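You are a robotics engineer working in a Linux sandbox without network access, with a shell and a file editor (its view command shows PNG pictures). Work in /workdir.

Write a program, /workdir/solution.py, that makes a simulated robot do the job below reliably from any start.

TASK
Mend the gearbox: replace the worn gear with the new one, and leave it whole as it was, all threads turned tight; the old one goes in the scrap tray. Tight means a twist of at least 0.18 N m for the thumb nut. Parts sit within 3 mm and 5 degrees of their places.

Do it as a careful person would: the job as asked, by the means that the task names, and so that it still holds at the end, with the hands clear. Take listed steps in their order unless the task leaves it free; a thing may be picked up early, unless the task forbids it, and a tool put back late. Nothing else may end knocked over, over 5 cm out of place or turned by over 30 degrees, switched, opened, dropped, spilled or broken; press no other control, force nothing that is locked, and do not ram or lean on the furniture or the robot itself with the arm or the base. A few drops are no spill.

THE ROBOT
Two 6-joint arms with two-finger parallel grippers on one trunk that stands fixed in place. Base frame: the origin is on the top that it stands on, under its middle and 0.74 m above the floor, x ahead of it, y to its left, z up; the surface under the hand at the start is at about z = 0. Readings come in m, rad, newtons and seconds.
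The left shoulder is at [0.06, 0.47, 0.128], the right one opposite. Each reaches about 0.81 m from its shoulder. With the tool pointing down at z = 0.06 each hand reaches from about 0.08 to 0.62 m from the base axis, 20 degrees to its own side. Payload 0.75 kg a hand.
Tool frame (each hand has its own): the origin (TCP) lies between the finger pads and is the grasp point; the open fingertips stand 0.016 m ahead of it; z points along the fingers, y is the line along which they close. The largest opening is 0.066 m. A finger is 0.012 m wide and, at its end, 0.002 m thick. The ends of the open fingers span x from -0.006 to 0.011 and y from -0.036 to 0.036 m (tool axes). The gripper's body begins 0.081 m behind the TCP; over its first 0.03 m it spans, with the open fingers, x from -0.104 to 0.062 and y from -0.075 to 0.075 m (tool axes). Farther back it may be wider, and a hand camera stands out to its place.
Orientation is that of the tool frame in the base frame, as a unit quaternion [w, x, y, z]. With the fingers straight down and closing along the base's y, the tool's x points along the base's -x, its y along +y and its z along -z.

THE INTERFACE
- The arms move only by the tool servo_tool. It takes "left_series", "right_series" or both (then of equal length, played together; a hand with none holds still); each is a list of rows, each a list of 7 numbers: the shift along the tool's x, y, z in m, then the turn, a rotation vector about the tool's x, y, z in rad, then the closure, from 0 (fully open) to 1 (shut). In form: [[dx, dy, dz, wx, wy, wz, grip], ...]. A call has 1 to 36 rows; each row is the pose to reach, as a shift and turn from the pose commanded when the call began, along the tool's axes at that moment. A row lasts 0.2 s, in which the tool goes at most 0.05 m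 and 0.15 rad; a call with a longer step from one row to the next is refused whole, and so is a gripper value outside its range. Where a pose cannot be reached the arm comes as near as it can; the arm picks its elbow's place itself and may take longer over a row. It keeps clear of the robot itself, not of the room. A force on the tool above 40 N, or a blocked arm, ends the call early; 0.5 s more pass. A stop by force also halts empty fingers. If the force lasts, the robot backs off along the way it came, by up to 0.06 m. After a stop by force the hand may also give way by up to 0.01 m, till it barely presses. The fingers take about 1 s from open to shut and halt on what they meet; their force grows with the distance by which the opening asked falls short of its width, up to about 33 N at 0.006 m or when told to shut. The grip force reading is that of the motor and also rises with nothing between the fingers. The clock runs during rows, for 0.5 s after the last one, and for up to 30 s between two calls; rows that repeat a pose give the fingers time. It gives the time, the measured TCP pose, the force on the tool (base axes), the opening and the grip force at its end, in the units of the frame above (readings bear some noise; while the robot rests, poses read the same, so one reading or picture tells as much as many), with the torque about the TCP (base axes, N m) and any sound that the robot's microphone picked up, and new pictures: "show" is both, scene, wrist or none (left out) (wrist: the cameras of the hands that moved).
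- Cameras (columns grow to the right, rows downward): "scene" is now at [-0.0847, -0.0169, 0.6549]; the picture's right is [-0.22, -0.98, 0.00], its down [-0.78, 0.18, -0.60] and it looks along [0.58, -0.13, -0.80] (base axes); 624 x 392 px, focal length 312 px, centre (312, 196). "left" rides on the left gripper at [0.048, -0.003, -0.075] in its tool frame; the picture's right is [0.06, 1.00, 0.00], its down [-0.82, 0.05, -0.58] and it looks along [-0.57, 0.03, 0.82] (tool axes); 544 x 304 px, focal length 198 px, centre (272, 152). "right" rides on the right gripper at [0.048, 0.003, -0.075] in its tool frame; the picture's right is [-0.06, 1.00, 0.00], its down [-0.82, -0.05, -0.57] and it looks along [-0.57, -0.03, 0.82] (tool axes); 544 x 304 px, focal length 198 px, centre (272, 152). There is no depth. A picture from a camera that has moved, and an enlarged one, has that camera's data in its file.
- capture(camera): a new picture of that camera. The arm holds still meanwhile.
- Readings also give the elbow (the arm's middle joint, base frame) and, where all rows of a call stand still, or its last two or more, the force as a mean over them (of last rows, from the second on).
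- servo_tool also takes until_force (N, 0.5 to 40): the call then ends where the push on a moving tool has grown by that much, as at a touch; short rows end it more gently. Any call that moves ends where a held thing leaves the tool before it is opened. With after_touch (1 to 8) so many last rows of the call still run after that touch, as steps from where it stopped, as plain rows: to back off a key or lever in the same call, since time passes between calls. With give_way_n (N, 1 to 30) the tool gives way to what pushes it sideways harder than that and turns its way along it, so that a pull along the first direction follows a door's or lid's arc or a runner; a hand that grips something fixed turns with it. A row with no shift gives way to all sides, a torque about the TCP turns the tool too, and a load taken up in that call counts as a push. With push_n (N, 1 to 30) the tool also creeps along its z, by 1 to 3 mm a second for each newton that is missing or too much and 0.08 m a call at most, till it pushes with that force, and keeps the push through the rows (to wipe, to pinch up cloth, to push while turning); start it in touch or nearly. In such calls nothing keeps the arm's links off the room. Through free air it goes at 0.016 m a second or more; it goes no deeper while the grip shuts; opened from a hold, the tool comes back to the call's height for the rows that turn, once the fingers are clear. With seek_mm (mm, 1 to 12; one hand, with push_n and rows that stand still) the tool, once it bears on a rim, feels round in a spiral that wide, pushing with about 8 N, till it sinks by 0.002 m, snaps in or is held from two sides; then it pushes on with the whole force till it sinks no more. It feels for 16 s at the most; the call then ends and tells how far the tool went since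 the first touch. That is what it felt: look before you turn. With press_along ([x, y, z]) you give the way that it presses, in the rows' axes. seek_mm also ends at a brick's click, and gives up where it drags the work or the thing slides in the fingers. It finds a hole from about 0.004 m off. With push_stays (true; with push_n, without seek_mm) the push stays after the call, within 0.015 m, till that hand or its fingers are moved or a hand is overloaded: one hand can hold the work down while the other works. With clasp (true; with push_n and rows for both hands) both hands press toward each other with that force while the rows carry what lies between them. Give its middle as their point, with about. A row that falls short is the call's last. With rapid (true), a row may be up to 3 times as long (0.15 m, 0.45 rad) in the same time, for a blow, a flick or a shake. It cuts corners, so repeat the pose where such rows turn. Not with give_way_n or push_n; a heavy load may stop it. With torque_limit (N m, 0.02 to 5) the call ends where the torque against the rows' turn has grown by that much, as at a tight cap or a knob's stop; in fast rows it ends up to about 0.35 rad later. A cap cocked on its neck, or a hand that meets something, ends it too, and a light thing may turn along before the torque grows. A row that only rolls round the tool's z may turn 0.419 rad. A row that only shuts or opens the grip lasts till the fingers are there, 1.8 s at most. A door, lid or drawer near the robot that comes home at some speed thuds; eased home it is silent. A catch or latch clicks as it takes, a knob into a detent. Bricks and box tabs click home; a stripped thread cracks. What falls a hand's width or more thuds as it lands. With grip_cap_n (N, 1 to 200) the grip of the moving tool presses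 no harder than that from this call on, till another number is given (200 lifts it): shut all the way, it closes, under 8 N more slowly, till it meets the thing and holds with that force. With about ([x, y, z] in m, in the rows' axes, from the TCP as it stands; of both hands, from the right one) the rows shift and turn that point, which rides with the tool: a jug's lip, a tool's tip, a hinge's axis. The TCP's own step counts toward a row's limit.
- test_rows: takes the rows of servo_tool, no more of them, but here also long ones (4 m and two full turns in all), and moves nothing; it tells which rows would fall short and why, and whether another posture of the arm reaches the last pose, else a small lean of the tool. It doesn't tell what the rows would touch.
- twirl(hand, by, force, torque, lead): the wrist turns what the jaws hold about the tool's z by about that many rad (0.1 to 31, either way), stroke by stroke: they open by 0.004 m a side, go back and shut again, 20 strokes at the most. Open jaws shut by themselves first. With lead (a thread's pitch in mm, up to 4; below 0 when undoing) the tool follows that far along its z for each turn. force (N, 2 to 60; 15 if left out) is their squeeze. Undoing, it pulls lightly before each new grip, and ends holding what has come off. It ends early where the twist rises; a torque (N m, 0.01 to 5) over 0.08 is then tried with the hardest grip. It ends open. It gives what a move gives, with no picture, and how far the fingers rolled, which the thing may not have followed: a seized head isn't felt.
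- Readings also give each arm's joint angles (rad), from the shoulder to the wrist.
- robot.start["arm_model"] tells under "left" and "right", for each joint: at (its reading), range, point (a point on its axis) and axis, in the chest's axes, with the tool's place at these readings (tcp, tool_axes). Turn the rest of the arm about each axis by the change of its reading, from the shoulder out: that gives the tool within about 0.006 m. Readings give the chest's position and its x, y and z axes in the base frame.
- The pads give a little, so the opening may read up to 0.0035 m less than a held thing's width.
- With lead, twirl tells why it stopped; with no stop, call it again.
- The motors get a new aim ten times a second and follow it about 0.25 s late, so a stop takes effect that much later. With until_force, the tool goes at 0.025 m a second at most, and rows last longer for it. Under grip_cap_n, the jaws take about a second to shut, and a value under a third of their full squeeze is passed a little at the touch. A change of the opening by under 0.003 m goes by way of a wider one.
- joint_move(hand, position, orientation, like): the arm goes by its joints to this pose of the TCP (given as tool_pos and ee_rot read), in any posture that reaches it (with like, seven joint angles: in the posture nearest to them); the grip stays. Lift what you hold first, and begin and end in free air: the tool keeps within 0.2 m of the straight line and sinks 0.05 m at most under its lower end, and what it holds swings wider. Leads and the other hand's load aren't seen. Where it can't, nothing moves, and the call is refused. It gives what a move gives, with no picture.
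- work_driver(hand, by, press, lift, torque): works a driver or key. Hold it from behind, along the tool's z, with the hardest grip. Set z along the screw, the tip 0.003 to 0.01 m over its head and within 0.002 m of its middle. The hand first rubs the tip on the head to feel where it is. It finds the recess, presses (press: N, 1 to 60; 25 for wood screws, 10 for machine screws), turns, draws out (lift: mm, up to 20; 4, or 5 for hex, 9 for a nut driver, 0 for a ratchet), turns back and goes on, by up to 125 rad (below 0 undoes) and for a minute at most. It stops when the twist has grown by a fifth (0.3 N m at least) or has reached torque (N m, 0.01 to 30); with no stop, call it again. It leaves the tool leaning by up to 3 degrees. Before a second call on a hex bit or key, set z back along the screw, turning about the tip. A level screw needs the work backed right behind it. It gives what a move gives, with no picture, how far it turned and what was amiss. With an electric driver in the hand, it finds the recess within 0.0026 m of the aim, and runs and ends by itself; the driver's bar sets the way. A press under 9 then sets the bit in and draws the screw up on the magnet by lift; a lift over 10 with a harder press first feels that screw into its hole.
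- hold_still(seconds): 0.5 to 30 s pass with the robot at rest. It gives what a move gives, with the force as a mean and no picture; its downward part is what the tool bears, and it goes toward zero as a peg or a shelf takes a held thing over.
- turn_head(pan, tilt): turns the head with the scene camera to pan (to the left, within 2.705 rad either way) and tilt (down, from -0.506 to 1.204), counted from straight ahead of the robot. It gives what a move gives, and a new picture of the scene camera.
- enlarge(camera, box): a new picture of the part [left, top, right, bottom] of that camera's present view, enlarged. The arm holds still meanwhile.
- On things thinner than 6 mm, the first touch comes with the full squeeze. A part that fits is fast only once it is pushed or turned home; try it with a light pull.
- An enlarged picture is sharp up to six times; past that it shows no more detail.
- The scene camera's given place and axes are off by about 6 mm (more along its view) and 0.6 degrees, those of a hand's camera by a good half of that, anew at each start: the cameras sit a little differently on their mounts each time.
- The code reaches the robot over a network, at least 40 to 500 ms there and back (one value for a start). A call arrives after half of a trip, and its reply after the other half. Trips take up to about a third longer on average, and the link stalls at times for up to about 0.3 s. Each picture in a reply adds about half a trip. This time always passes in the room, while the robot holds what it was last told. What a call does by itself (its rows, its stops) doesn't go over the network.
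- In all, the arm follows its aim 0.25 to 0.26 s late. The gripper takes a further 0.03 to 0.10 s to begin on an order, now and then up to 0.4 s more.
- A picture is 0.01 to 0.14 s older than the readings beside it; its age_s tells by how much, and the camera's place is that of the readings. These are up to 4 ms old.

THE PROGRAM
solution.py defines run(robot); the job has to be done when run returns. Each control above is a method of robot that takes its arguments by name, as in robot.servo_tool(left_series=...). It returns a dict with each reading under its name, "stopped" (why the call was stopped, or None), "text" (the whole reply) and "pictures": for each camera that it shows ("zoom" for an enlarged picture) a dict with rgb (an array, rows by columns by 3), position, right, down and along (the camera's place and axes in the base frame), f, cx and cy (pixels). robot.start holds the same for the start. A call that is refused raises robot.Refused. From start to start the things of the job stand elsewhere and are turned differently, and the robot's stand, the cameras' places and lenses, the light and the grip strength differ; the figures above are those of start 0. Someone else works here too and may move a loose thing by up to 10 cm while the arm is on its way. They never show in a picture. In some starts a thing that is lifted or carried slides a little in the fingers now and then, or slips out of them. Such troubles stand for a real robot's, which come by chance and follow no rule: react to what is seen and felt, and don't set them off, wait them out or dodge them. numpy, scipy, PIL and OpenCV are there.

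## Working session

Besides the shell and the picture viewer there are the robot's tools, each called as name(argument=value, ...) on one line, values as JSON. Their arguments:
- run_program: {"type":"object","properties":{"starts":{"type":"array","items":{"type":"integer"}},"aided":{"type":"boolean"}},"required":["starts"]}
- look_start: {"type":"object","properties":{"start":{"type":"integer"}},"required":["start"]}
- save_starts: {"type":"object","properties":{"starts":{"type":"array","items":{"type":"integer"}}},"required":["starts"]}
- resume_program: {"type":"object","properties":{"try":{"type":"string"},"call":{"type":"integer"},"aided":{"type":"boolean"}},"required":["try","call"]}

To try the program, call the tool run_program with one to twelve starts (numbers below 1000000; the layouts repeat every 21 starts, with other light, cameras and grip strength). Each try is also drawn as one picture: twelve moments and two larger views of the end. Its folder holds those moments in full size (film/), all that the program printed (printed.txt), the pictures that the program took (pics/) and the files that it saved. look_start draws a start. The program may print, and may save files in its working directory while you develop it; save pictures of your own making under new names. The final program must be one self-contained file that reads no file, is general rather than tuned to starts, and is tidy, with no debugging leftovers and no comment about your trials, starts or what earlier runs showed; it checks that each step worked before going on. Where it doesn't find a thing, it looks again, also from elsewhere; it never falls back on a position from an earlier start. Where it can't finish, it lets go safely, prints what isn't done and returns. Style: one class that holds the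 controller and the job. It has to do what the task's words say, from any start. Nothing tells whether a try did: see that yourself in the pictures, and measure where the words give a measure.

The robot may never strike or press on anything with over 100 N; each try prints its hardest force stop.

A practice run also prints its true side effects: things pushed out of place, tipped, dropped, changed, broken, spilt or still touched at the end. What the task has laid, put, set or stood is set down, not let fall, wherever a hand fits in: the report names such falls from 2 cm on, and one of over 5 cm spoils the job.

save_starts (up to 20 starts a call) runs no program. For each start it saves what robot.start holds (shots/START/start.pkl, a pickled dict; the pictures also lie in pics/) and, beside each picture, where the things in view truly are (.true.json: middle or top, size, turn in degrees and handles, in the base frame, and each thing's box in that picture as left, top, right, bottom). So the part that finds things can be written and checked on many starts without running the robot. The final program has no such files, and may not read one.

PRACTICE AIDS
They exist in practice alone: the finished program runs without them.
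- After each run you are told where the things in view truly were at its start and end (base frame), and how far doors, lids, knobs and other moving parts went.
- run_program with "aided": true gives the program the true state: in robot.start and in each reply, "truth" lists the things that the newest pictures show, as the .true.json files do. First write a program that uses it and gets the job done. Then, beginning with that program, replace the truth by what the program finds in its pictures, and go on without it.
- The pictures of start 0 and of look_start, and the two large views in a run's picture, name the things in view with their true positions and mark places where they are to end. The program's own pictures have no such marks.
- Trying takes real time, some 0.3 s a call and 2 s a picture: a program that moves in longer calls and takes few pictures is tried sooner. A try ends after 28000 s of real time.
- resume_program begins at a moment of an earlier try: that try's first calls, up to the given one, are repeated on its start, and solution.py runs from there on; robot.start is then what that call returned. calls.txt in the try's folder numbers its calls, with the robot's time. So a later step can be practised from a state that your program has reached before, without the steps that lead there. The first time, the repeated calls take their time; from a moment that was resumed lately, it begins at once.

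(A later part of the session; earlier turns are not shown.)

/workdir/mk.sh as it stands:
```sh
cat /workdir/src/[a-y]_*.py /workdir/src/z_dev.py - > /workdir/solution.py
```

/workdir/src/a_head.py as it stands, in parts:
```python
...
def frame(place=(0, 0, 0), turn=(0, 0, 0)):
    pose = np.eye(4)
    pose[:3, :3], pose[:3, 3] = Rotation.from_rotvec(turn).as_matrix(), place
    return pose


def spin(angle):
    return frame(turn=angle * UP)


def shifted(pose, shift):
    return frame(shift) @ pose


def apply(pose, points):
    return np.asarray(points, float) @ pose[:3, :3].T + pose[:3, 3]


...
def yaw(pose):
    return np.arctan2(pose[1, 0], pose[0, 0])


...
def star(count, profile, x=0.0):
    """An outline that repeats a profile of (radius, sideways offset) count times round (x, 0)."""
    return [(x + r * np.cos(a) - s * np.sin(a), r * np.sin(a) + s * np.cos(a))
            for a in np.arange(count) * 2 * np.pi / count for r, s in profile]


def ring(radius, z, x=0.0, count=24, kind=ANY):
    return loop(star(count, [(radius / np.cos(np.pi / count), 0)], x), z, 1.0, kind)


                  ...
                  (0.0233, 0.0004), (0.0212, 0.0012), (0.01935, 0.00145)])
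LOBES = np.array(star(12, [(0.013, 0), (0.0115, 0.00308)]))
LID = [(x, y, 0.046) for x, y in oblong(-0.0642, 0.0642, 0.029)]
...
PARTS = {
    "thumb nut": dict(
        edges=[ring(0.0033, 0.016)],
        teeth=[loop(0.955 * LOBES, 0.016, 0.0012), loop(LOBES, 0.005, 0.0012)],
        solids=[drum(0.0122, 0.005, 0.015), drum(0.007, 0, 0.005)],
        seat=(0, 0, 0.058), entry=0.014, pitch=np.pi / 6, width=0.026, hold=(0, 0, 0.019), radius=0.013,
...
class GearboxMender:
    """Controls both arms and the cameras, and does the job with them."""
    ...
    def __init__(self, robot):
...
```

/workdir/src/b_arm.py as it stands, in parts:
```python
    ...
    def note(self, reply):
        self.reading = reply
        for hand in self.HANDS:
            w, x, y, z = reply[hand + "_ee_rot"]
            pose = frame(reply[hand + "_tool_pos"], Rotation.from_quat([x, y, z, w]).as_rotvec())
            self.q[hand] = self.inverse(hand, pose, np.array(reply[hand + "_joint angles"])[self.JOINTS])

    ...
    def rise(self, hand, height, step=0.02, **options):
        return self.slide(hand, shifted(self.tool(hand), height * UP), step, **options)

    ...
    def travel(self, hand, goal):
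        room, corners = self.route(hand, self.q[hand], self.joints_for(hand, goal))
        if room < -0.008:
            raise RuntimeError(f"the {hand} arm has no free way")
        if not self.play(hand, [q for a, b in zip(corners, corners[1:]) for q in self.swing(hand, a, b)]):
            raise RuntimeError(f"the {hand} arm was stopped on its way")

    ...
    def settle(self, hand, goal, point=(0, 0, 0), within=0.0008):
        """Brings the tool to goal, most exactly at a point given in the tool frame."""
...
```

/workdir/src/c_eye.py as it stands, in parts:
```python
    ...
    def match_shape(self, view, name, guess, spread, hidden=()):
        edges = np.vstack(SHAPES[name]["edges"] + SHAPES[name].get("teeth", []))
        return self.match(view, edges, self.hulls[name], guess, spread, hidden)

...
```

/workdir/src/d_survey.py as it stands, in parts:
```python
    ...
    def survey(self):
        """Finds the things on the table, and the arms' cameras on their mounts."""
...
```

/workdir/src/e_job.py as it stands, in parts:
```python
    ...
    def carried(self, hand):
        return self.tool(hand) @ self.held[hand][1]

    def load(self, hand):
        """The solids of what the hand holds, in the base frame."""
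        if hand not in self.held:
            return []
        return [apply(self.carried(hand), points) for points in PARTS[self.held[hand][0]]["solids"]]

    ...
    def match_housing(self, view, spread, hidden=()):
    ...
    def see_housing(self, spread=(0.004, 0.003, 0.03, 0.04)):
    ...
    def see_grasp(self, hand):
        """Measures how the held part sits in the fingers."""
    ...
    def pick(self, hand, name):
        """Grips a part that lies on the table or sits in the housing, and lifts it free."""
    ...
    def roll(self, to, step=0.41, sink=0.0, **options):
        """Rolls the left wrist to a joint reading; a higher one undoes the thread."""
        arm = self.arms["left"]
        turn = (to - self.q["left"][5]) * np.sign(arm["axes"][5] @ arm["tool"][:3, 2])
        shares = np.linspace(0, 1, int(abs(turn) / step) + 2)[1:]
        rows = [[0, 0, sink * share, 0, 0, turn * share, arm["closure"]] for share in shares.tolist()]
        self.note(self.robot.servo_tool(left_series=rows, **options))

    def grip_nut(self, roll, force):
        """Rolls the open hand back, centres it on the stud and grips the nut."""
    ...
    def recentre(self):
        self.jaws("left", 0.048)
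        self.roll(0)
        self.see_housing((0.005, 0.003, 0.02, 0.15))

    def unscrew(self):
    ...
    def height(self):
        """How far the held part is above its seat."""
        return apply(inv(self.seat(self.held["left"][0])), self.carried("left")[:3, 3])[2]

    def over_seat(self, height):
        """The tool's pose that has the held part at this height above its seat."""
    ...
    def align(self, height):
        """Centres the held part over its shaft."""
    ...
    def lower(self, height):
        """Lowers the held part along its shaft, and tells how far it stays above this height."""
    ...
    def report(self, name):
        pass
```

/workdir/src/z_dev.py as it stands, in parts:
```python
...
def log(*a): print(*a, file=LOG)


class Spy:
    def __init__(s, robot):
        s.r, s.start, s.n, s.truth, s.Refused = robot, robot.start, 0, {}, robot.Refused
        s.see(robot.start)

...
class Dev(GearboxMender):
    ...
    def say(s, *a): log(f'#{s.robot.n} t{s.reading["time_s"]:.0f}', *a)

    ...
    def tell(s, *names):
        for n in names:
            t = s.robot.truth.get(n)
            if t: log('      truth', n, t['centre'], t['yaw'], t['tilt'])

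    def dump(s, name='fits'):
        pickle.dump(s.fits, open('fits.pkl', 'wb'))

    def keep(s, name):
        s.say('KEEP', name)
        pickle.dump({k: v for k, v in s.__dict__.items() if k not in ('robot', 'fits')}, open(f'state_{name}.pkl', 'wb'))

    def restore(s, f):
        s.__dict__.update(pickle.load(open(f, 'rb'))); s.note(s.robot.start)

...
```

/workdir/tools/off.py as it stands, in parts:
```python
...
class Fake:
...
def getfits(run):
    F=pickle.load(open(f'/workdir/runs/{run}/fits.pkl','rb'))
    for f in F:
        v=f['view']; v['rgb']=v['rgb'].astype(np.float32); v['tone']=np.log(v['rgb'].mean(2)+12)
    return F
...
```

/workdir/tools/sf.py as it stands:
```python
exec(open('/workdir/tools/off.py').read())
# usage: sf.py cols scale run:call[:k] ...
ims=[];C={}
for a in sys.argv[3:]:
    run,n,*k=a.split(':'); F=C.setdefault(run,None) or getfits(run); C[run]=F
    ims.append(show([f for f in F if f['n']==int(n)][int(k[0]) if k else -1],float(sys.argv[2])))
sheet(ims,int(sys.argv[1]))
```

View /workdir/runs/019_start22/film.png

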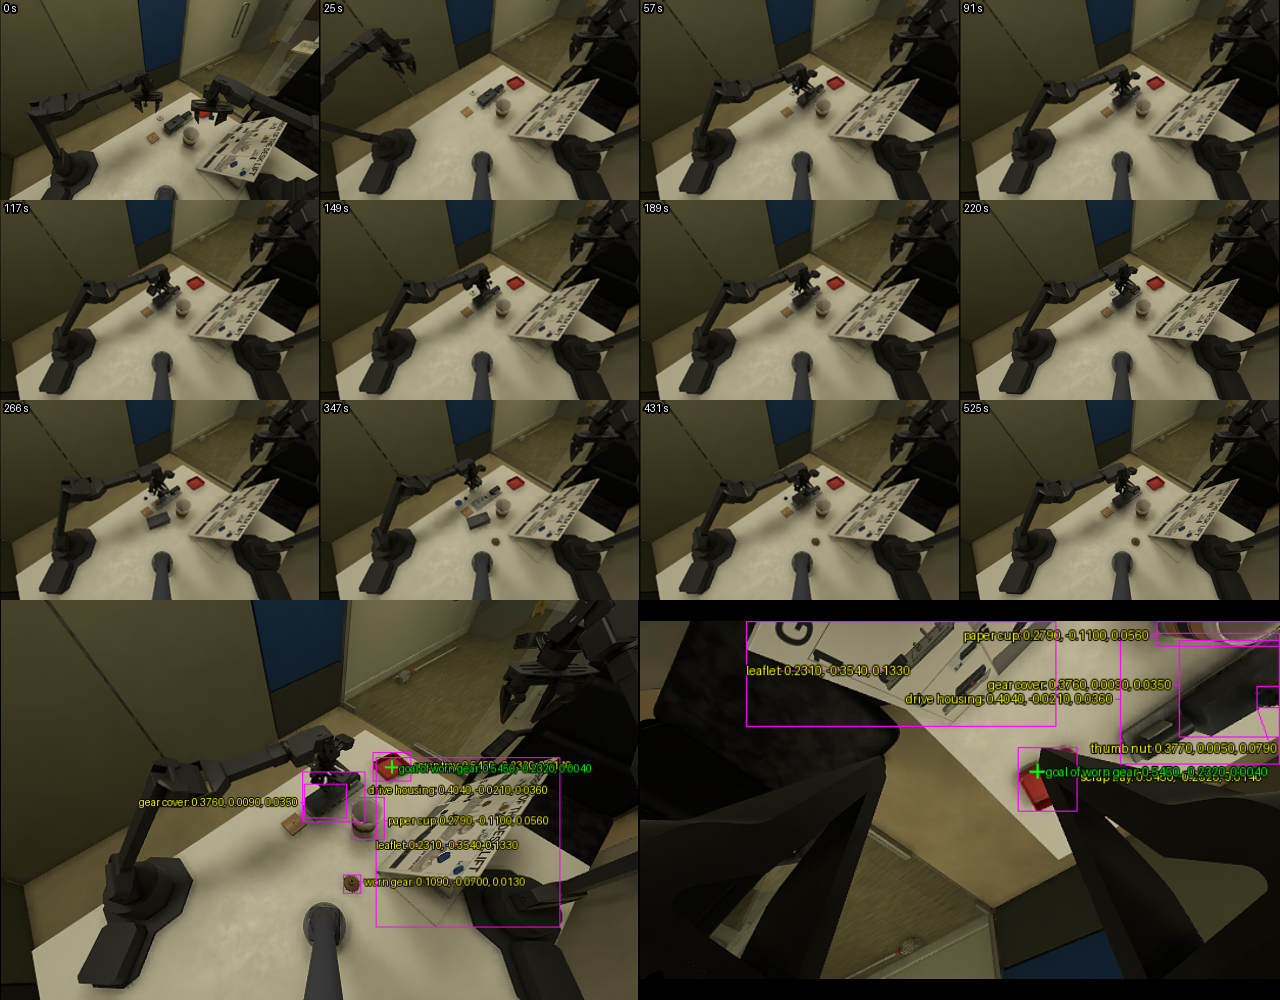

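```bash
cd /workdir; sed -n '/FIT new gear/,$p' runs/019_start22/log.txt | cut -c1-150 | grep -v route
```

```text
#198 t331 FIT new gear
#201 t338    fit new gear [-0.39  7.27  6.02] [ 0.29 -0.18 -3.02] 0.82
#203 t341    fit new gear [-0.06  0.34  0.82] [-0.07  0.18 -0.07] 0.77
#205 t343    settle 2 [-0.22  0.23  1.1 ] [0.52 0.03 0.11]
#206 t343    fit new gear [ 0.1  -0.12 -0.07] [ 0.06 -0.12  0.27] 0.74
#206 t343    settle 0 [-0.27  0.37  1.17] [0.48 0.16 0.12]
#209 t347    fit new gear held [-1.22  1.03 -0.65] [0.11 0.78 0.73] 0.8
#209 t347    grasp new gear [ 0.73 -0.08 28.95] axis [0.37 0.59] gap 0.0146
#209 t347 KEEP hasnew
#211 t350    fit new gear held [-0.32  0.35  0.82] [ 0.23 -0.24  0.17] 0.86
#211 t350    grasp new gear [ 1.19  0.1  28.14] axis [0.42 0.26] gap 0.0146
#212 t350    fit housing [-0.65 -0.14 -0.48] [-0.24 -0.58  0.15] 0.67
#216 t356    settle 4 [-0.14  0.05  0.84] [-0.37 -0.24  0.09]
#217 t356    fit new gear held [ 0.08 -0.1  -0.2 ] [-0.09  0.11  0.06] 0.82
#217 t356    grasp new gear [ 1.07  0.04 28.33] axis [0.38 0.4 ] gap 0.0146
#218 t356    fit housing [ 1.69 -0.26  1.09] [-0.25  0.93  0.04] 0.71
#220 t359    settle 2 [-0.12  0.4   0.32] [ 0.63  1.08 -0.16]
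#221 t359    fit new gear held [ 0.01 -0.01 -0.06] [0.01 0.01 0.03] 0.84
#221 t359    grasp new gear [ 1.06  0.03 28.39] axis [0.37 0.4 ] gap 0.0146
#222 t359    fit housing [0.16 0.33 0.44] [0.03 0.29 0.06] 0.72
#223 t361    at new gear [-0.03 -0.19 22.07] [   1.1     0.32 -131.3 ] F [0.5, -1.9, 0.7] T [0.04, 0.03, 0.0]
#224 t364    at new gear [-0.81 -0.05  0.44] [   1.05    0.43 -131.32] F [-1.8, 2.9, 12.8] T [0.06, 0.03, -0.04]
#224 t364 KEEP lownew
#228 t367    fit housing [-0.4   0.42 -1.11] [ 0.29 -0.59 -0.31] 0.7
#228 t367    fit new gear [ 0.19  0.04 -1.08] [ 0.09 -0.11  0.43] 0.79
#228 t367 seen [0.22 0.06 0.92] [ 0.09 -0.11  0.43]
      truth gear [0.352, 0.035, 0.031] -31.0 0
      truth blue double gear [0.352, 0.168, 0.018] 139.0 0
      truth gear cover [0.222, 0.029, 0.023] 113.0 0
      truth thumb nut [0.393, 0.125, 0.008] 92.0 0
#228 t367 KEEP innew
#228 t367 FIT double gear
#231 t372    fit double gear [ 0.76  0.35 -0.06] [-0.15 -0.57  0.28] 0.67
#233 t375    fit double gear [-0.12 -0.32  0.56] [ 0.03 -0.21 -0.09] 0.75
#235 t377    settle 2 [-0.34  0.58 -0.94] [0.05 0.41 0.03]
#236 t377    fit double gear [ 0.02 -0.16 -0.06] [-0.18 -0.02 -0.16] 0.79
#236 t377    settle 0 [-0.4   0.49 -0.87] [-0.1   0.52 -0.01]
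#239 t381    fit double gear held [-0.01 -0.12  0.01] [ 0.   -0.09  0.32] 0.86
#239 t381    grasp double gear [ 0.16  0.5  40.38] axis [ 0.41 -0.52] gap 0.0171
#239 t381 KEEP hasdouble
#241 t386    fit double gear held [ 0.01  0.01 -0.02] [0.09 0.13 0.17] 0.88
#241 t386    grasp double gear [ 0.11  0.46 40.41] axis [ 0.54 -0.44] gap 0.0171
#242 t386    fit housing [-0.4  -1.77  0.7 ] [-0.18 -0.26 -0.07] 0.78
#249 t393    settle 7 [-0.41 -0.2   0.89] [ 0.21  0.01 -0.22]
#250 t393    fit double gear held [ 0.03 -0.01  0.07] [-0.04  0.07  0.05] 0.86
#250 t393    grasp double gear [ 0.12  0.48 40.34] axis [ 0.61 -0.49] gap 0.0171
#251 t393    fit housing [-0.28  0.43  0.33] [-0.1   0.04  0.07] 0.76
#252 t396    at double gear [ 0.14 -0.68 45.86] [-0.21 -0.6   0.01] F [0.1, -0.6, 1.0] T [0.01, 0.05, 0.02]
#253 t399    at double gear [ 0.07 -0.51 -0.95] [-0.17 -0.35 -0.03] F [-0.8, 1.3, 13.1] T [0.08, 0.06, 0.01]
#253 t399 KEEP lowdouble
#257 t402    fit housing [-0.27  0.03 -0.54] [ 0.3   0.07 -0.04] 0.7
#257 t402    fit double gear [ 0.26 -0.09 -2.76] [-0.09 -0.1   0.31] 0.75
#257 t402 seen [ 0.31 -0.13 -0.76] [-0.09 -0.1   0.31]
      truth gear [0.352, 0.035, 0.031] -31.0 0
      truth blue double gear [0.375, 0.01, 0.036] 133.0 0
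      truth gear cover [0.222, 0.029, 0.023] 113.0 0
      truth thumb nut [0.393, 0.125, 0.008] 92.0 0
#257 t402 KEEP indouble
#257 t402 FIT cover
#260 t408    fit cover [ 2.67  1.34 -1.07] [ 0.08  0.44 -0.14] 0.83
#262 t410    fit cover [-2.42 -1.43  0.13] [ 0.01 -1.01  0.1 ] 0.93
#264 t413    settle 2 [-0.54 -0.47  0.14] [ 0.23 -0.02 -0.05]
#265 t413    fit cover [-0.07 -0.11  0.5 ] [ 0.    0.09 -0.04] 0.9
#269 t417    settle 4 [-0.57 -0.52 -0.06] [ 0.26 -0.08  0.31]
#272 t420    fit cover held [-0.22 -0.19  0.03] [-0.12  0.25 -0.15] 0.92
#272 t420    grasp cover [-0.8   0.07 45.06] axis [0.68 0.16] gap 0.0575
#272 t420 KEEP hascover
#274 t424    fit cover held [-0.63 -0.06 -4.15] [ 0.09 -0.77 -0.04] 0.9
#274 t424    grasp cover [-0.87  0.04 49.2 ] axis [-0.08  0.24] gap 0.0575
#278 t429    settle 4 [0.08 0.38 0.52] [ 0.53 -0.01  0.1 ]
#279 t429    fit cover held [0.03 0.04 0.01] [-0.07 -0.03 -0.  ] 0.94
#279 t429    grasp cover [-0.81  0.06 49.19] axis [-0.12  0.17] gap 0.0575
#287 t438    settle 8 [ 0.73 -0.7   3.85] [-0.46 -0.7  -0.26]
#288 t438    fit cover held [0.13 0.   0.04] [-0.    0.04  0.  ] 0.98
#288 t438    grasp cover [-0.71  0.06 49.16] axis [-0.07  0.17] gap 0.0575
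#289 t440    at cover [-3.78  0.05 14.91] [-0.08  1.56 -0.25] F [-1.8, 1.7, 4.4] T [0.05, 0.04, -0.03]
#296 t447    settle 7 [-0.11  0.31  0.84] [-0.   -0.2  -0.37]
#297 t447    fit cover held [-0.01  0.    0.01] [ 0.02 -0.    0.  ] 0.96
#297 t447    grasp cover [-0.72  0.05 49.15] axis [-0.08  0.19] gap 0.0575
#298 t449    at cover [-1.72  0.52  9.88] [ 0.13  0.89 -0.32] F [0.6, -0.4, -0.4] T [0.04, -0.01, 0.0]
#299 t451    at cover [-2.87  0.3  -0.4 ] [0.25 1.7  0.35] F [-1.6, -0.1, 9.0] T [0.33, 0.0, 0.27]
#299 t451 KEEP lowcover
#303 t454    fit housing [-0.54  0.19 -0.93] [-0.27 -0.07  0.06] 0.86
#303 t454    fit cover [-0.3   0.01 -2.05] [ 0.02 -0.15 -0.02] 0.93
#303 t454 seen [-0.18  0.02 -0.05] [ 0.02 -0.15 -0.02]
      truth gear [0.353, 0.034, 0.031] -31.0 0
      truth blue double gear [0.375, 0.01, 0.036] 133.0 0
      truth gear cover [0.376, 0.009, 0.035] 133.0 0
      truth thumb nut [0.393, 0.125, 0.008] 92.0 0
#303 t454 KEEP incover
#303 t454 FIT thumb nut
#306 t460    fit thumb nut [0.39 0.34 3.32] [ 0.42  0.16 -0.26] 0.76
#308 t463    fit thumb nut [ 0.6  -0.88  1.95] [-0.11 -0.32  0.32] 0.57
#308 t463    fit thumb nut [ 0.64 -0.91  2.04] [-0.16 -0.38  0.31] 0.57
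#308 t463    fit thumb nut [ 0.66 -0.94  2.13] [-0.46 -0.7   0.25] 0.55
#309 t466    settle 1 [0.43 0.01 0.71] [ 0.27  0.22 -0.35]
#310 t466    fit thumb nut [-0.08 -0.21 -0.3 ] [-0.08 -0.05 -0.27] 0.63
#310 t466    fit thumb nut [-0.06 -0.24 -0.26] [-0.11 -0.03 -0.37] 0.64
#310 t466    fit thumb nut [-0.11 -0.2  -0.33] [-0.12 -0.13 -0.34] 0.61
#310 t466    settle 0 [ 0.23 -0.08  1.01] [ 0.18  0.24 -0.08]
#313 t470    fit thumb nut held [-1.99  0.92 -2.  ] [ 0.07 -0.02 -0.17] 0.9
#313 t470    grasp thumb nut [-1.13  0.2  20.82] axis [0.24 0.03] gap 0.0243
#313 t470 KEEP hasthumb
#315 t474    fit thumb nut held [ 0.03 -0.02 -0.06] [-0.18 -0.09 -0.19] 0.98
#315 t474    grasp thumb nut [-1.06  0.22 20.88] axis [ 0.08 -0.09] gap 0.0243
#316 t474    fit housing [-0.21 -0.48  0.19] [-0.45  0.15 -0.02] 0.94
#322 t481    settle 6 [-0.33  0.38  1.2 ] [ 0.25  0.2  -0.06]
#323 t481    fit thumb nut held [ 0.01 -0.    0.01] [ 0.01 -0.02  0.11] 0.92
#323 t481    grasp thumb nut [-1.05  0.21 20.87] axis [ 0.06 -0.07] gap 0.0243
#324 t481    fit housing [-0.06  0.34 -0.29] [-0.29 -0.21 -0.07] 0.9
#326 t484    settle 2 [ 0.14 -0.35 -0.33] [-0.48  0.31  0.04]
#327 t484    fit thumb nut held [ 0.03 -0.02  0.05] [-0.07 -0.04  0.02] 0.94
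#327 t484    grasp thumb nut [-1.    0.22 20.81] axis [-0.   -0.11] gap 0.0243
#328 t484    fit housing [-0.23  0.28  0.07] [-0.02 -0.1   0.03] 0.98
#329 t487    at thumb nut [-1.06 -0.77 15.35] [ 0.72  0.88 30.17] F [0.5, 0.1, 10.9] T [0.11, 0.04, 0.05]
#334 t492    settle 5 [-0.31  0.18  0.59] [-0.96 -0.04 -0.05]
#335 t492    fit thumb nut held [ 0.01  0.   -0.  ] [-0.98 -1.45 -0.06] 0.97
#335 t492    grasp thumb nut [-0.65  0.24 20.81] axis [-1.75 -0.24] gap 0.0243
#336 t492    fit housing [-0.44 -0.92 -0.13] [-0.2   0.09  0.16] 0.92
#340 t496    settle 4 [ 0.29 -0.17 -0.1 ] [ 0.5  -0.08 -0.11]
#341 t496    fit thumb nut held [ 0.06 -0.03  0.08] [-0.14 -0.3  -0.04] 0.94
#341 t496    grasp thumb nut [-0.52  0.23 20.72] axis [-2.08 -0.22] gap 0.0243
#342 t496    fit housing [ 1.32  0.45 -0.37] [-0.02 -0.39 -0.11] 0.93
#345 t500    settle 3 [-0.21 -0.18 -0.48] [ 0.45  0.17 -0.14]
#346 t500    fit thumb nut held [0.02 0.   0.01] [ 0.03 -0.1  -0.03] 0.96
#346 t500    grasp thumb nut [-0.49  0.21 20.71] axis [-2.15 -0.14] gap 0.0243
#347 t500    fit housing [-0.67 -0.01  0.22] [-0.03  0.15  0.06] 0.92
#348 t503    at thumb nut [-1.62  0.36 16.05] [ 0.26  0.63 29.79] F [-1.9, 2.4, 2.4] T [-0.07, 0.04, 0.03]
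#349 t504    settle 1 [ 0.17  0.08 -0.62] [-0.16 -0.2  -0.05]
#350 t504    fit thumb nut held [ 0.02 -0.01  0.06] [ 0.05 -0.03 -0.16] 0.96
#350 t504    grasp thumb nut [-0.47  0.2  20.65] axis [-2.16 -0.08] gap 0.0243
#351 t504    fit housing [ 0.27  0.05 -0.02] [-0.03  0.1  -0.04] 0.88
#352 t506    at thumb nut [-2.91  0.3  15.96] [ 0.9   1.5  29.73] F [0.3, -1.7, 9.0] T [0.13, 0.04, 0.05]
#360 t514    settle 8 [-0.84  0.24 -0.52] [-0.25 -0.01  0.36]
#361 t514    fit thumb nut held [-0.01 -0.   -0.03] [-0.05 -0.    0.  ] 0.96
#361 t514    grasp thumb nut [-0.47  0.21 20.68] axis [-2.19 -0.13] gap 0.0243
#362 t514    fit housing [-0.05  0.03 -0.02] [-0.04 -0.06 -0.01] 0.89
#370 t523    settle 8 [ 0.26 -0.68 -0.66] [-0.7  -0.27 -0.12]
#371 t523    fit thumb nut held [0.03 0.   0.05] [ 0.14 -0.02 -0.02] 0.95
#371 t523    grasp thumb nut [-0.46  0.17 20.63] axis [-2.13  0.01] gap 0.0243
#372 t523    fit housing [-0.23 -0.06 -0.2 ] [ 0.05 -0.01  0.04] 0.87
#373 t526    at thumb nut [-1.77  0.81 16.28] [ 1.03  1.44 29.83] F [-0.2, -0.7, 7.0] T [0.02, 0.06, 0.04]
#373 t526 FAIL the thumb nut does not go onto its shaft
```

```bash
cd /workdir; cat runs/019_start0/log.txt | cut -c1-150 | grep -v -E 'roll|settle|fit ' | head -70
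```

```text
#1 t1    route left 126 top 240 to [390.   408.99 240.  ]
#5 t8    route right 126 top 340 to [ 390.   -408.81  340.  ]
#10 t13    identify scene leaflet [ 245.33 -258.86] [ 201.78 -219.99   -4.96] 136 tilt 1 0.79
#11 t13    identify scene gearbox [389.14  41.53] [381.87  53.07  -4.33] 136 tilt 2 0.72
#12 t13    identify scene tray [ 524.67 -127.14] [ 527.37 -127.15   -0.33] 117 tilt 2 0.68
#13 t13    identify scene block [282.31 177.3 ] [287.04 179.82  -3.11] 45 tilt 1 0.98
#14 t13    identify scene cup [249.34 -31.4 ] [270.22 -35.08   0.84] 0 tilt 1 0.63
#15 t13    identify scene new gear [191.71  35.51] [201.69  38.12  -4.77] -1 tilt 0 0.86
#15 t13    route left 28 top 243 to [353.29  81.06 105.  ]
#17 t56 shift [ 9.56 -1.57  0.  ]
#18 t58    route left 1000 top 105 to [362.55  78.84 105.1 ]
#20 t59    route left 21 top 110 to [391.16  51.2   95.13]
      truth thumb nut [0.389, 0.05, 0.072] 99.0 0
      truth gear cover [0.389, 0.049, 0.035] 135.0 0
#84 t170 KEEP unscrewed
#85 t170 relay [130.  34.   0.] -0.0032123371108024046
#85 t170 PICK thumb nut
#86 t177    route left 21 top 116 to [361.53  78.71 104.99]
#88 t179    route left 21 top 116 to [390.16  52.52 103.28]
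#97 t189    grasp thumb nut [ 2.62 -0.1  18.  ] axis [ 0.16 -0.53] gap 0.0248
      truth drive housing [0.418, 0.02, 0.036] 135.0 0
#98 t189    route left 33 top 123 to [468.24 144.55  32.99]
#100 t193    grasp thumb nut [ 2.75 -0.06 17.77] axis [ 0.16 -0.73] gap 0.0248
#104 t199 parked [467.13 144.16   0.  ]
#104 t199 KEEP thumb
#104 t199 PICK cover
#105 t200    route left 20 top 108 to [361.4   79.12 105.36]
#107 t203    route left 19 top 108 to [390.28  52.13  77.06]
#116 t215    grasp cover [ 0.24 -0.15 45.75] axis [-0.3   0.17] gap 0.0572
      truth drive housing [0.418, 0.02, 0.036] 135.0 0
#117 t215    route left 19 top 136 to [368.01 230.01  60.75]
#119 t219    grasp cover [ 0.69  0.05 48.44] axis [ 0.12 -0.12] gap 0.0572
#123 t224 parked [368.46 228.62   0.  ]
#123 t224 KEEP cover
#123 t224 PICK double gear
#124 t227    route left 21 top 105 to [360.98  79.42 105.42]
#126 t229    route left 22 top 110 to [391.3   51.05  79.79]
#136 t242    grasp double gear [ 1.91 -0.37 40.93] axis [-0.27  0.4 ] gap 0.0169
      truth drive housing [0.418, 0.02, 0.036] 135.0 0
#137 t242    route left 19 top 131 to [214.79 130.48  55.94]
#139 t247    grasp double gear [ 1.89 -0.42 41.21] axis [-0.46  0.49] gap 0.0169
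#143 t252 parked [215.5  131.05   0.  ]
#143 t252 KEEP double
#143 t252 PICK worn gear
#144 t253    route left 24 top 106 to [359.94  79.56 105.78]
#146 t256    route left 1000 top 98 to [366.52  74.64  67.09]
#153 t264    grasp worn gear [ 1.06  0.03 25.84] axis [-0.06 -0.45] gap 0.0151
      truth drive housing [0.418, 0.02, 0.036] 135.0 0
#154 t264 FAIL there is no room on the table for the worn gear
```

```bash
cd /workdir; cat > /tmp/t2.py <<'E'
exec(open('/workdir/tools/off.py').read())
import pickle
st=pickle.load(open(glob.glob('/workdir/runs/017_start22/scene.pkl')[0],'rb'))['start']
m=GearboxMender(Fake(st))
for run in ('016_start0','016_start101','019_start0','019_start22'):
    F=getfits(run); last=-1
    for f in F:
        if f['tag']=='housing' and 'thumb nut' in f['fitted'] and f['n']!=last:
            last=f['n']; v=f['view']
            m.fitted={k:h for k,h in f['fitted'].items() if k!='thumb nut'}; m.place['housing']=f['pose']
            h=f['fitted']['thumb nut']
            nutpose=f['pose']@frame((0,0,.058+h))
            H,sh=m.match_housing(v,(.002,.002,.02,.02),[apply(nutpose,p) for p in PARTS['thumb nut']['solids']])
            N,sn=m.match_shape(v,'thumb nut',H@frame((0,0,.058+h)),(.003,.005,.01,.27))
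            d=inv(H)@N; eye=apply(inv(H),v['pose'][:3,3])
            print(run,f['n'],'h',h,'nut',((d[:3,3]-(0,0,.058))*1e3).round(1),'eye',(eye*1e3).round(),round(sh,2),round(sn,2))
E
python3 /tmp/t2.py; python3 tools/sf.py 2 1.1 019_start22:310 019_start22:327 019_start22:328 019_start22:372
```

```text
016_start0 10 h 0.0 nut [0.8 0.1 2. ] eye [ 91.   7. 179.] 0.83 0.77
016_start0 12 h 0.0 nut [0.9 0.1 2.2] eye [ 52.   6. 176.] 1.0 0.79
016_start0 15 h 0.0 nut [1.2 0.2 2.1] eye [ 55.   6. 156.] 0.99 0.82
016_start0 26 h 0.0005 nut [ 1.2 -0.1  2.5] eye [ 54.  -1. 157.] 0.99 0.89
016_start0 46 h 0.0032 nut [ 1.1 -0.1  5.1] eye [ 55.  -1. 160.] 0.99 0.76
016_start0 76 h 0.006 nut [ 1.  -0.1  8. ] eye [ 55.  -0. 163.] 0.95 0.81
016_start0 80 h 0.006 nut [ 1.2 -0.2  7.9] eye [ 92.   3. 181.] 0.87 0.81
016_start0 82 h 0.006 nut [ 0.9 -0.3  8.4] eye [ 55.  10. 187.] 0.98 0.76
016_start0 84 h 0.006 nut [1.  0.4 7.9] eye [ 52.  13. 164.] 0.94 0.81
016_start101 10 h 0.0 nut [0.4 0.5 2.5] eye [ 87.  11. 177.] 0.79 0.69
016_start101 12 h 0.0 nut [1.3 0.3 1.7] eye [ 52.   7. 172.] 0.93 0.72
016_start101 15 h 0.0 nut [1.6 0.2 2. ] eye [ 52.   5. 154.] 0.93 0.77
016_start101 24 h 0.0005 nut [1.4 0.  2.1] eye [ 51.   1. 157.] 0.87 0.73
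016_start101 45 h 0.0032 nut [1.8 0.  5.4] eye [ 53.   1. 157.] 0.91 0.67
016_start101 77 h 0.006 nut [1.7 0.1 8.6] eye [ 52.   1. 161.] 0.95 0.62
016_start101 81 h 0.006 nut [0.5 0.2 8.6] eye [ 89.   2. 178.] 0.75 0.73
016_start101 83 h 0.006 nut [1.2 0.7 8. ] eye [ 51.  17. 187.] 0.9 0.59
016_start101 89 h 0.006 nut [1.2 0.5 7.8] eye [ 49.  14. 160.] 0.91 0.64
019_start0 17 h 0.0 nut [2.1 0.1 1.9] eye [100.   9. 178.] 0.92 0.79
019_start0 20 h 0.0 nut [0.3 0.1 2. ] eye [ 93.   7. 187.] 0.85 0.77
019_start0 22 h 0.0 nut [0.9 0.1 2.2] eye [ 52.   6. 177.] 0.98 0.77
019_start0 28 h 0.0 nut [1.2 0.2 2.2] eye [ 52.   6. 158.] 1.0 0.81
019_start0 41 h 0.0005 nut [ 1.1 -0.1  2.5] eye [ 54.  -1. 160.] 0.99 0.85
019_start0 62 h 0.0032 nut [ 1.1 -0.1  5.3] eye [ 52.  -1. 159.] 0.99 0.77
019_start0 83 h 0.006 nut [ 1.4 -0.1  8.2] eye [ 53.  -0. 162.] 0.99 0.77
019_start0 88 h 0.006 nut [ 0.2 -0.   7.5] eye [ 92.   4. 182.] 0.84 0.84
019_start0 90 h 0.006 nut [1.2 0.2 7.8] eye [ 56.  14. 185.] 0.84 0.73
019_start0 94 h 0.006 nut [1.3 0.3 8. ] eye [ 51.  13. 165.] 0.96 0.81
019_start22 17 h 0.0 nut [1.3 0.  1.6] eye [ 96.   4. 173.] 0.88 0.76
019_start22 20 h 0.0 nut [ 1.4 -0.   2.2] eye [ 88.  -3. 183.] 0.87 0.79
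019_start22 22 h 0.0 nut [ 1.2 -0.1  2.6] eye [ 90.  -1. 164.] 0.78 0.78
019_start22 27 h 0.0 nut [1.4 0.  1.6] eye [ 92.  -2. 133.] 0.88 0.74
019_start22 35 h 0.0 nut [ 1.  -0.   2.5] eye [ 90.  -2. 184.] 0.78 0.78
019_start22 38 h 0.0 nut [0.9 0.  2.5] eye [ 88.  -3. 182.] 0.78 0.79
019_start22 40 h 0.0 nut [1.2 0.1 1.9] eye [ 47.   1. 184.] 0.95 0.7
019_start22 45 h 0.0 nut [ 1.5 -0.1  2.3] eye [ 48.  -2. 156.] 1.0 0.81
019_start22 52 h 0.0005 nut [ 1.4 -0.3  2.5] eye [ 47.  -7. 153.] 0.95 0.79
019_start22 75 h 0.0032 nut [ 1.2 -0.3  5.4] eye [ 47.  -7. 159.] 0.96 0.76
019_start22 101 h 0.006 nut [ 1.2 -0.4  8.7] eye [ 47.  -6. 163.] 0.97 0.73
019_start22 106 h 0.006 nut [ 0.9 -0.4  8.4] eye [ 85.  -6. 182.] 0.86 0.82
019_start22 108 h 0.006 nut [ 0.7 -0.1  7.7] eye [ 49.   9. 191.] 0.97 0.71
019_start22 117 h 0.006 nut [ 1.  -0.1  7.9] eye [ 47.   6. 161.] 0.95 0.7
```

View /tmp/m.png

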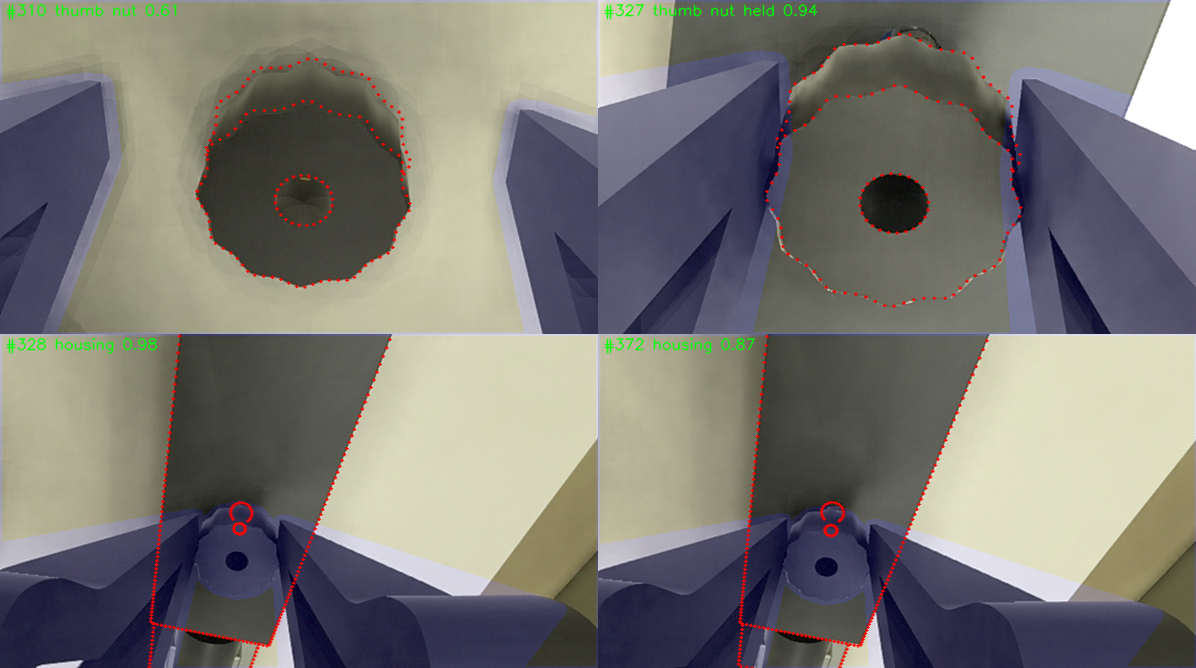

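```bash
cd /workdir; python3 - <<'E'
p='src/a_head.py'; s=open(p).read()
s=s.replace('LOBES = np.array(star(12, [(0.013, 0), (0.0115, 0.00308)]))','LOBES = np.array(star(12, [(0.0133, 0), (0.01178, 0.00315)]))')
s=s.replace('edges=[ring(0.0033, 0.016)],','edges=[ring(0.0034, 0.016)],')
open(p,'w').write(s)
E
python3 /tmp/t2.py | awk 'NR%3==0'
sh mk.sh <<'E'
def run(robot):
    s = Dev(robot); s.restore('/workdir/runs/019_start22/state_hasthumb.pkl')
    name = 'thumb nut'
    def T(): 
        r = s.robot.capture(camera='left'); s.tell('thumb nut', 'gear cover')
    try:
        s.travel("left", s.over_seat(0.027)); s.see_grasp('left'); s.see_housing((0.008, 0.005, 0.04, 0.06))
        s.align(0.020); s.report(name); s.tell('thumb nut', 'gear cover'); log(s.robot.truth['thumb nut'])
        # deliberate miss, then seek
        g = s.over_seat(0.017); s.settle('left', shifted(g, apply(spin(yaw(s.place['housing'])), (0, .003, 0))))
        s.lower(0.012); T()
        r = s.robot.servo_tool(left_series=[[0,0,0,0,0,0,1.0]]*3, push_n=5, seek_mm=5); s.note(r); log(r['text'][:900]); s.arms['left']['lag'] = np.zeros(6)
        s.report(name); T(); s.see_grasp('left'); s.see_housing(); s.report(name)
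        s.rise('left', .018, .008); s.align(0.020); s.lower(0.003); T(); s.lower(0.001); T(); s.keep('on')
        s.roll(-2.9, .3, .002); T(); s.place[name] = s.carried('left'); del s.held['left']; s.fitted[name] = .005
        for k in range(9):
            s.grip_nut(2.9, 8); s.keep(f'grip{k}')
            s.roll(-2.9, .3, .001, torque_limit=.1); T()
            if s.reading['stopped']: log(s.reading['text'][:600]); break
            s.fitted[name] = max(0, s.fitted[name] - .0009)
        s.keep('down')
    except RuntimeError as e:
        s.say('FAIL', e); print('FAIL', e)
    finally:
        s.dump()
E
```

```text
016_start0 15 h 0.0 nut [0.1 0.  0.5] eye [ 55.   6. 156.] 0.99 0.82
016_start0 76 h 0.006 nut [-0.1 -0.1  6.3] eye [ 55.  -0. 163.] 0.95 0.79
016_start0 84 h 0.006 nut [0.1 0.1 6.4] eye [ 52.  13. 164.] 0.94 0.79
016_start101 15 h 0.0 nut [0.7 0.1 0.7] eye [ 52.   5. 154.] 0.93 0.74
016_start101 77 h 0.006 nut [ 0.9 -0.   7.2] eye [ 52.   1. 161.] 0.95 0.69
016_start101 89 h 0.006 nut [0.4 0.3 6.7] eye [ 49.  14. 160.] 0.91 0.65
019_start0 22 h 0.0 nut [0.1 0.  0.6] eye [ 52.   6. 177.] 0.98 0.76
019_start0 62 h 0.0032 nut [ 0.2 -0.1  3.8] eye [ 52.  -1. 159.] 0.99 0.78
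019_start0 90 h 0.006 nut [ 0.2 -0.   6. ] eye [ 56.  14. 185.] 0.84 0.76
019_start22 20 h 0.0 nut [-0.4 -0.1  0.6] eye [ 87.  -3. 183.] 0.85 0.79
019_start22 35 h 0.0 nut [-0.5 -0.   0.5] eye [ 89.  -2. 185.] 0.84 0.78
019_start22 45 h 0.0 nut [ 0.6 -0.1  0.7] eye [ 48.  -2. 156.] 1.0 0.79
019_start22 101 h 0.006 nut [ 0.4 -0.3  7.1] eye [ 47.  -6. 163.] 0.97 0.74
019_start22 117 h 0.006 nut [ 0.  -0.2  6.2] eye [ 47.   6. 161.] 0.95 0.68
```

resume_program(try="019_start22", call=313, aided=true)

```text
start 22: the program crashed; ended at 472 s after 0 calls; force stops 0; side effects: drive nut is still touched; picture: runs/020_start22/film.png
truly, at the start (base frame, m): gear middle [0.449, 0.08, 0.013], turned -31.0 degrees; gear cover middle [0.389, -0.021, 0.035], turned 135.0 degrees; thumb nut middle [0.389, -0.021, 0.066], turned 135.0 degrees; scrap tray top [0.545, -0.232, 0.004], turned 124.0 degrees; paper cup middle [0.279, -0.11, 0.056], turned 120.0 degrees; leaflet middle [0.231, -0.354, 0.133], turned 136.0 degrees; drive housing middle [0.418, -0.051, 0.036], turned 135.0 degrees; scrap tray middle [0.545, -0.232, 0.014], turned 124.0 degrees
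truly, at the end (base frame, m): brass pinion middle [0.398, -0.015, 0.039], turned 133.0 degrees; gear middle [0.352, 0.035, 0.031], turned -28.0 degrees; blue double gear middle [0.375, 0.01, 0.036], turned 131.0 degrees; gear cover middle [0.184, 0.062, 0.023], turned 110.0 degrees; thumb nut middle [0.392, 0.129, 0.037], turned 92.0 degrees; worn gear middle [0.109, -0.069, 0.013], turned 102.0 degrees; scrap tray top [0.545, -0.232, 0.004], turned 124.0 degrees; drive housing middle [0.403, -0.021, 0.036], turned 133.0 degrees; paper cup middle [0.279, -0.11, 0.056], turned 120.0 degrees; leaflet middle [0.231, -0.354, 0.133], turned 136.0 degrees; scrap tray middle [0.545, -0.232, 0.014], turned 124.0 degrees
Traceback (most recent call last):
  File "solution.py", line 1268, in run
    s = Dev(robot); s.restore('/workdir/runs/019_start22/state_hasthumb.pkl')
  File "solution.py", line 1208, in __init__
    super().__init__(Spy(robot)); s.fits = []; s.tag = ''
    ~~~~~~~~~~~~~~~~^^^^^^^^^^^^
  File "solution.py", line 194, in __init__
    arm["mount"] = inv(self.tool(hand)) @ self.lenses[hand]["pose"]
                                          ~~~~~~~~~~~^^^^^^
KeyError: 'left'
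```

```bash
cd /workdir; python3 - <<'E'
p='src/z_dev.py'; s=open(p).read()
s=s.replace('''    def __init__(s, robot):
        super().__init__(Spy(robot)); s.fits = []; s.tag = \'\'
''','''    def __init__(s, robot, state=None):
        s.fits = []; s.tag = \'\'
        if state: s.robot = Spy(robot); s.restore(state)
        else: super().__init__(Spy(robot))
''')
open(p,'w').write(s)
p='src/a_head.py'; s=open(p).read()
s=s.replace('LOBES = np.array(star(12, [(0.0133, 0), (0.01178, 0.00315)]))','LOBES = np.array(star(12, [(0.0134, 0), (0.01185, 0.00317)]))')
open(p,'w').write(s)
E
sh mk.sh <<'E'
def run(robot):
    s = Dev(robot)
    name = 'thumb nut'
    def T(): 
        r = s.robot.capture(camera='left'); s.tell('thumb nut', 'gear cover')
    try:
        s.survey(); s.unscrew(); s.pick('left', name)
        s.align(0.020); s.report(name); s.tell('thumb nut', 'gear cover'); log(s.robot.truth['thumb nut'])
        g = s.over_seat(0.017); s.settle('left', shifted(g, apply(spin(yaw(s.place['housing'])), (0, .003, 0))))
        s.lower(0.012); T()
        r = s.robot.servo_tool(left_series=[[0,0,0,0,0,0,1.0]]*3, push_n=5, seek_mm=5); s.note(r); log(r['text'][:900]); s.arms['left']['lag'] = np.zeros(6)
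        s.report(name); T(); s.see_grasp('left'); s.see_housing(); s.report(name)
        s.rise('left', .022 - s.height(), .008); s.align(0.020); s.lower(0.003); T(); s.lower(0.001); T(); s.keep('on')
        s.roll(-2.9, .3, .002); T(); s.place[name] = s.carried('left'); del s.held['left']; s.fitted[name] = .005
        for k in range(9):
            s.grip_nut(2.9, 8); s.keep(f'grip{k}')
            s.roll(-2.9, .3, .001, torque_limit=.1); T()
            if s.reading['stopped']: log(s.reading['text'][:600]); break
            s.fitted[name] = max(0, s.fitted[name] - .0009)
        s.keep('down'); s.fitted[name] = 0
        s.recentre(); s.grip_nut(0, 25); s.keep('tight')
        for k in range(25):
            s.roll(s.q['left'][5] - .03); T()
            if abs(s.reading['left_torque'][2]) > .4: break
        s.recentre(); T(); s.rise('left', .04)
    except RuntimeError as e:
        s.say('FAIL', e); print('FAIL', e)
    finally:
        s.dump()
E
```

```text
(no output)
```

run_program(starts=[0,101], aided=true)

```text
start 0: the program ran to its end; ended at 257 s after 148 calls; force stops 0; side effects: drive base is still touched; picture: runs/021_start0/film.png
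truly, at the start (base frame, m): gear middle [0.204, 0.034, 0.013], turned -172.0 degrees; gear cover middle [0.389, 0.049, 0.035], turned 135.0 degrees; thumb nut middle [0.389, 0.049, 0.066], turned 135.0 degrees; scrap tray top [0.541, -0.136, 0.004], turned 118.0 degrees; paper cup middle [0.279, -0.039, 0.056], turned 120.0 degrees; leaflet middle [0.202, -0.226, 0.133], turned 136.0 degrees; drive housing middle [0.418, 0.02, 0.036], turned 135.0 degrees; scrap tray middle [0.541, -0.136, 0.014], turned 118.0 degrees
truly, at the end (base frame, m): gear middle [0.204, 0.034, 0.013], turned -172.0 degrees; blue double gear middle [0.389, 0.05, 0.036], turned 135.0 degrees; gear cover middle [0.389, 0.05, 0.035], turned 135.0 degrees; thumb nut middle [0.397, 0.069, 0.066], turned 87.0 degrees; scrap tray top [0.541, -0.136, 0.004], turned 118.0 degrees; drive housing middle [0.418, 0.02, 0.036], turned 135.0 degrees; paper cup middle [0.279, -0.039, 0.056], turned 120.0 degrees; scrap tray middle [0.541, -0.136, 0.014], turned 118.0 degrees; leaflet middle [0.202, -0.226, 0.133], turned 136.0 degrees
FAIL the fingers missed the thumb nut

start 101: the program ran to its end; ended at 298 s after 173 calls; force stops 0; side effects: drive base is still touched; picture: runs/021_start101/film.png
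truly, at the start (base frame, m): gear middle [0.267, 0.212, 0.02], turned -47.0 degrees; gear cover middle [0.389, 0.049, 0.035], turned 135.0 degrees; thumb nut middle [0.389, 0.049, 0.066], turned 135.0 degrees; scrap tray top [0.549, -0.146, 0.004], turned 120.0 degrees; paper cup middle [0.279, -0.039, 0.056], turned 120.0 degrees; leaflet middle [0.184, -0.22, 0.133], turned 136.0 degrees; drive housing middle [0.418, 0.02, 0.036], turned 135.0 degrees; scrap tray middle [0.549, -0.146, 0.014], turned 120.0 degrees
truly, at the end (base frame, m): gear middle [0.267, 0.212, 0.02], turned -47.0 degrees; blue double gear middle [0.389, 0.049, 0.036], turned 135.0 degrees; gear cover middle [0.388, 0.05, 0.035], turned 135.0 degrees; thumb nut middle [0.375, 0.066, 0.066], turned 87.0 degrees; scrap tray top [0.549, -0.146, 0.004], turned 120.0 degrees; drive housing middle [0.418, 0.02, 0.036], turned 135.0 degrees; paper cup middle [0.279, -0.039, 0.056], turned 120.0 degrees; scrap tray middle [0.549, -0.146, 0.014], turned 120.0 degrees; leaflet middle [0.184, -0.22, 0.133], turned 136.0 degrees
FAIL the fingers missed the thumb nut
```

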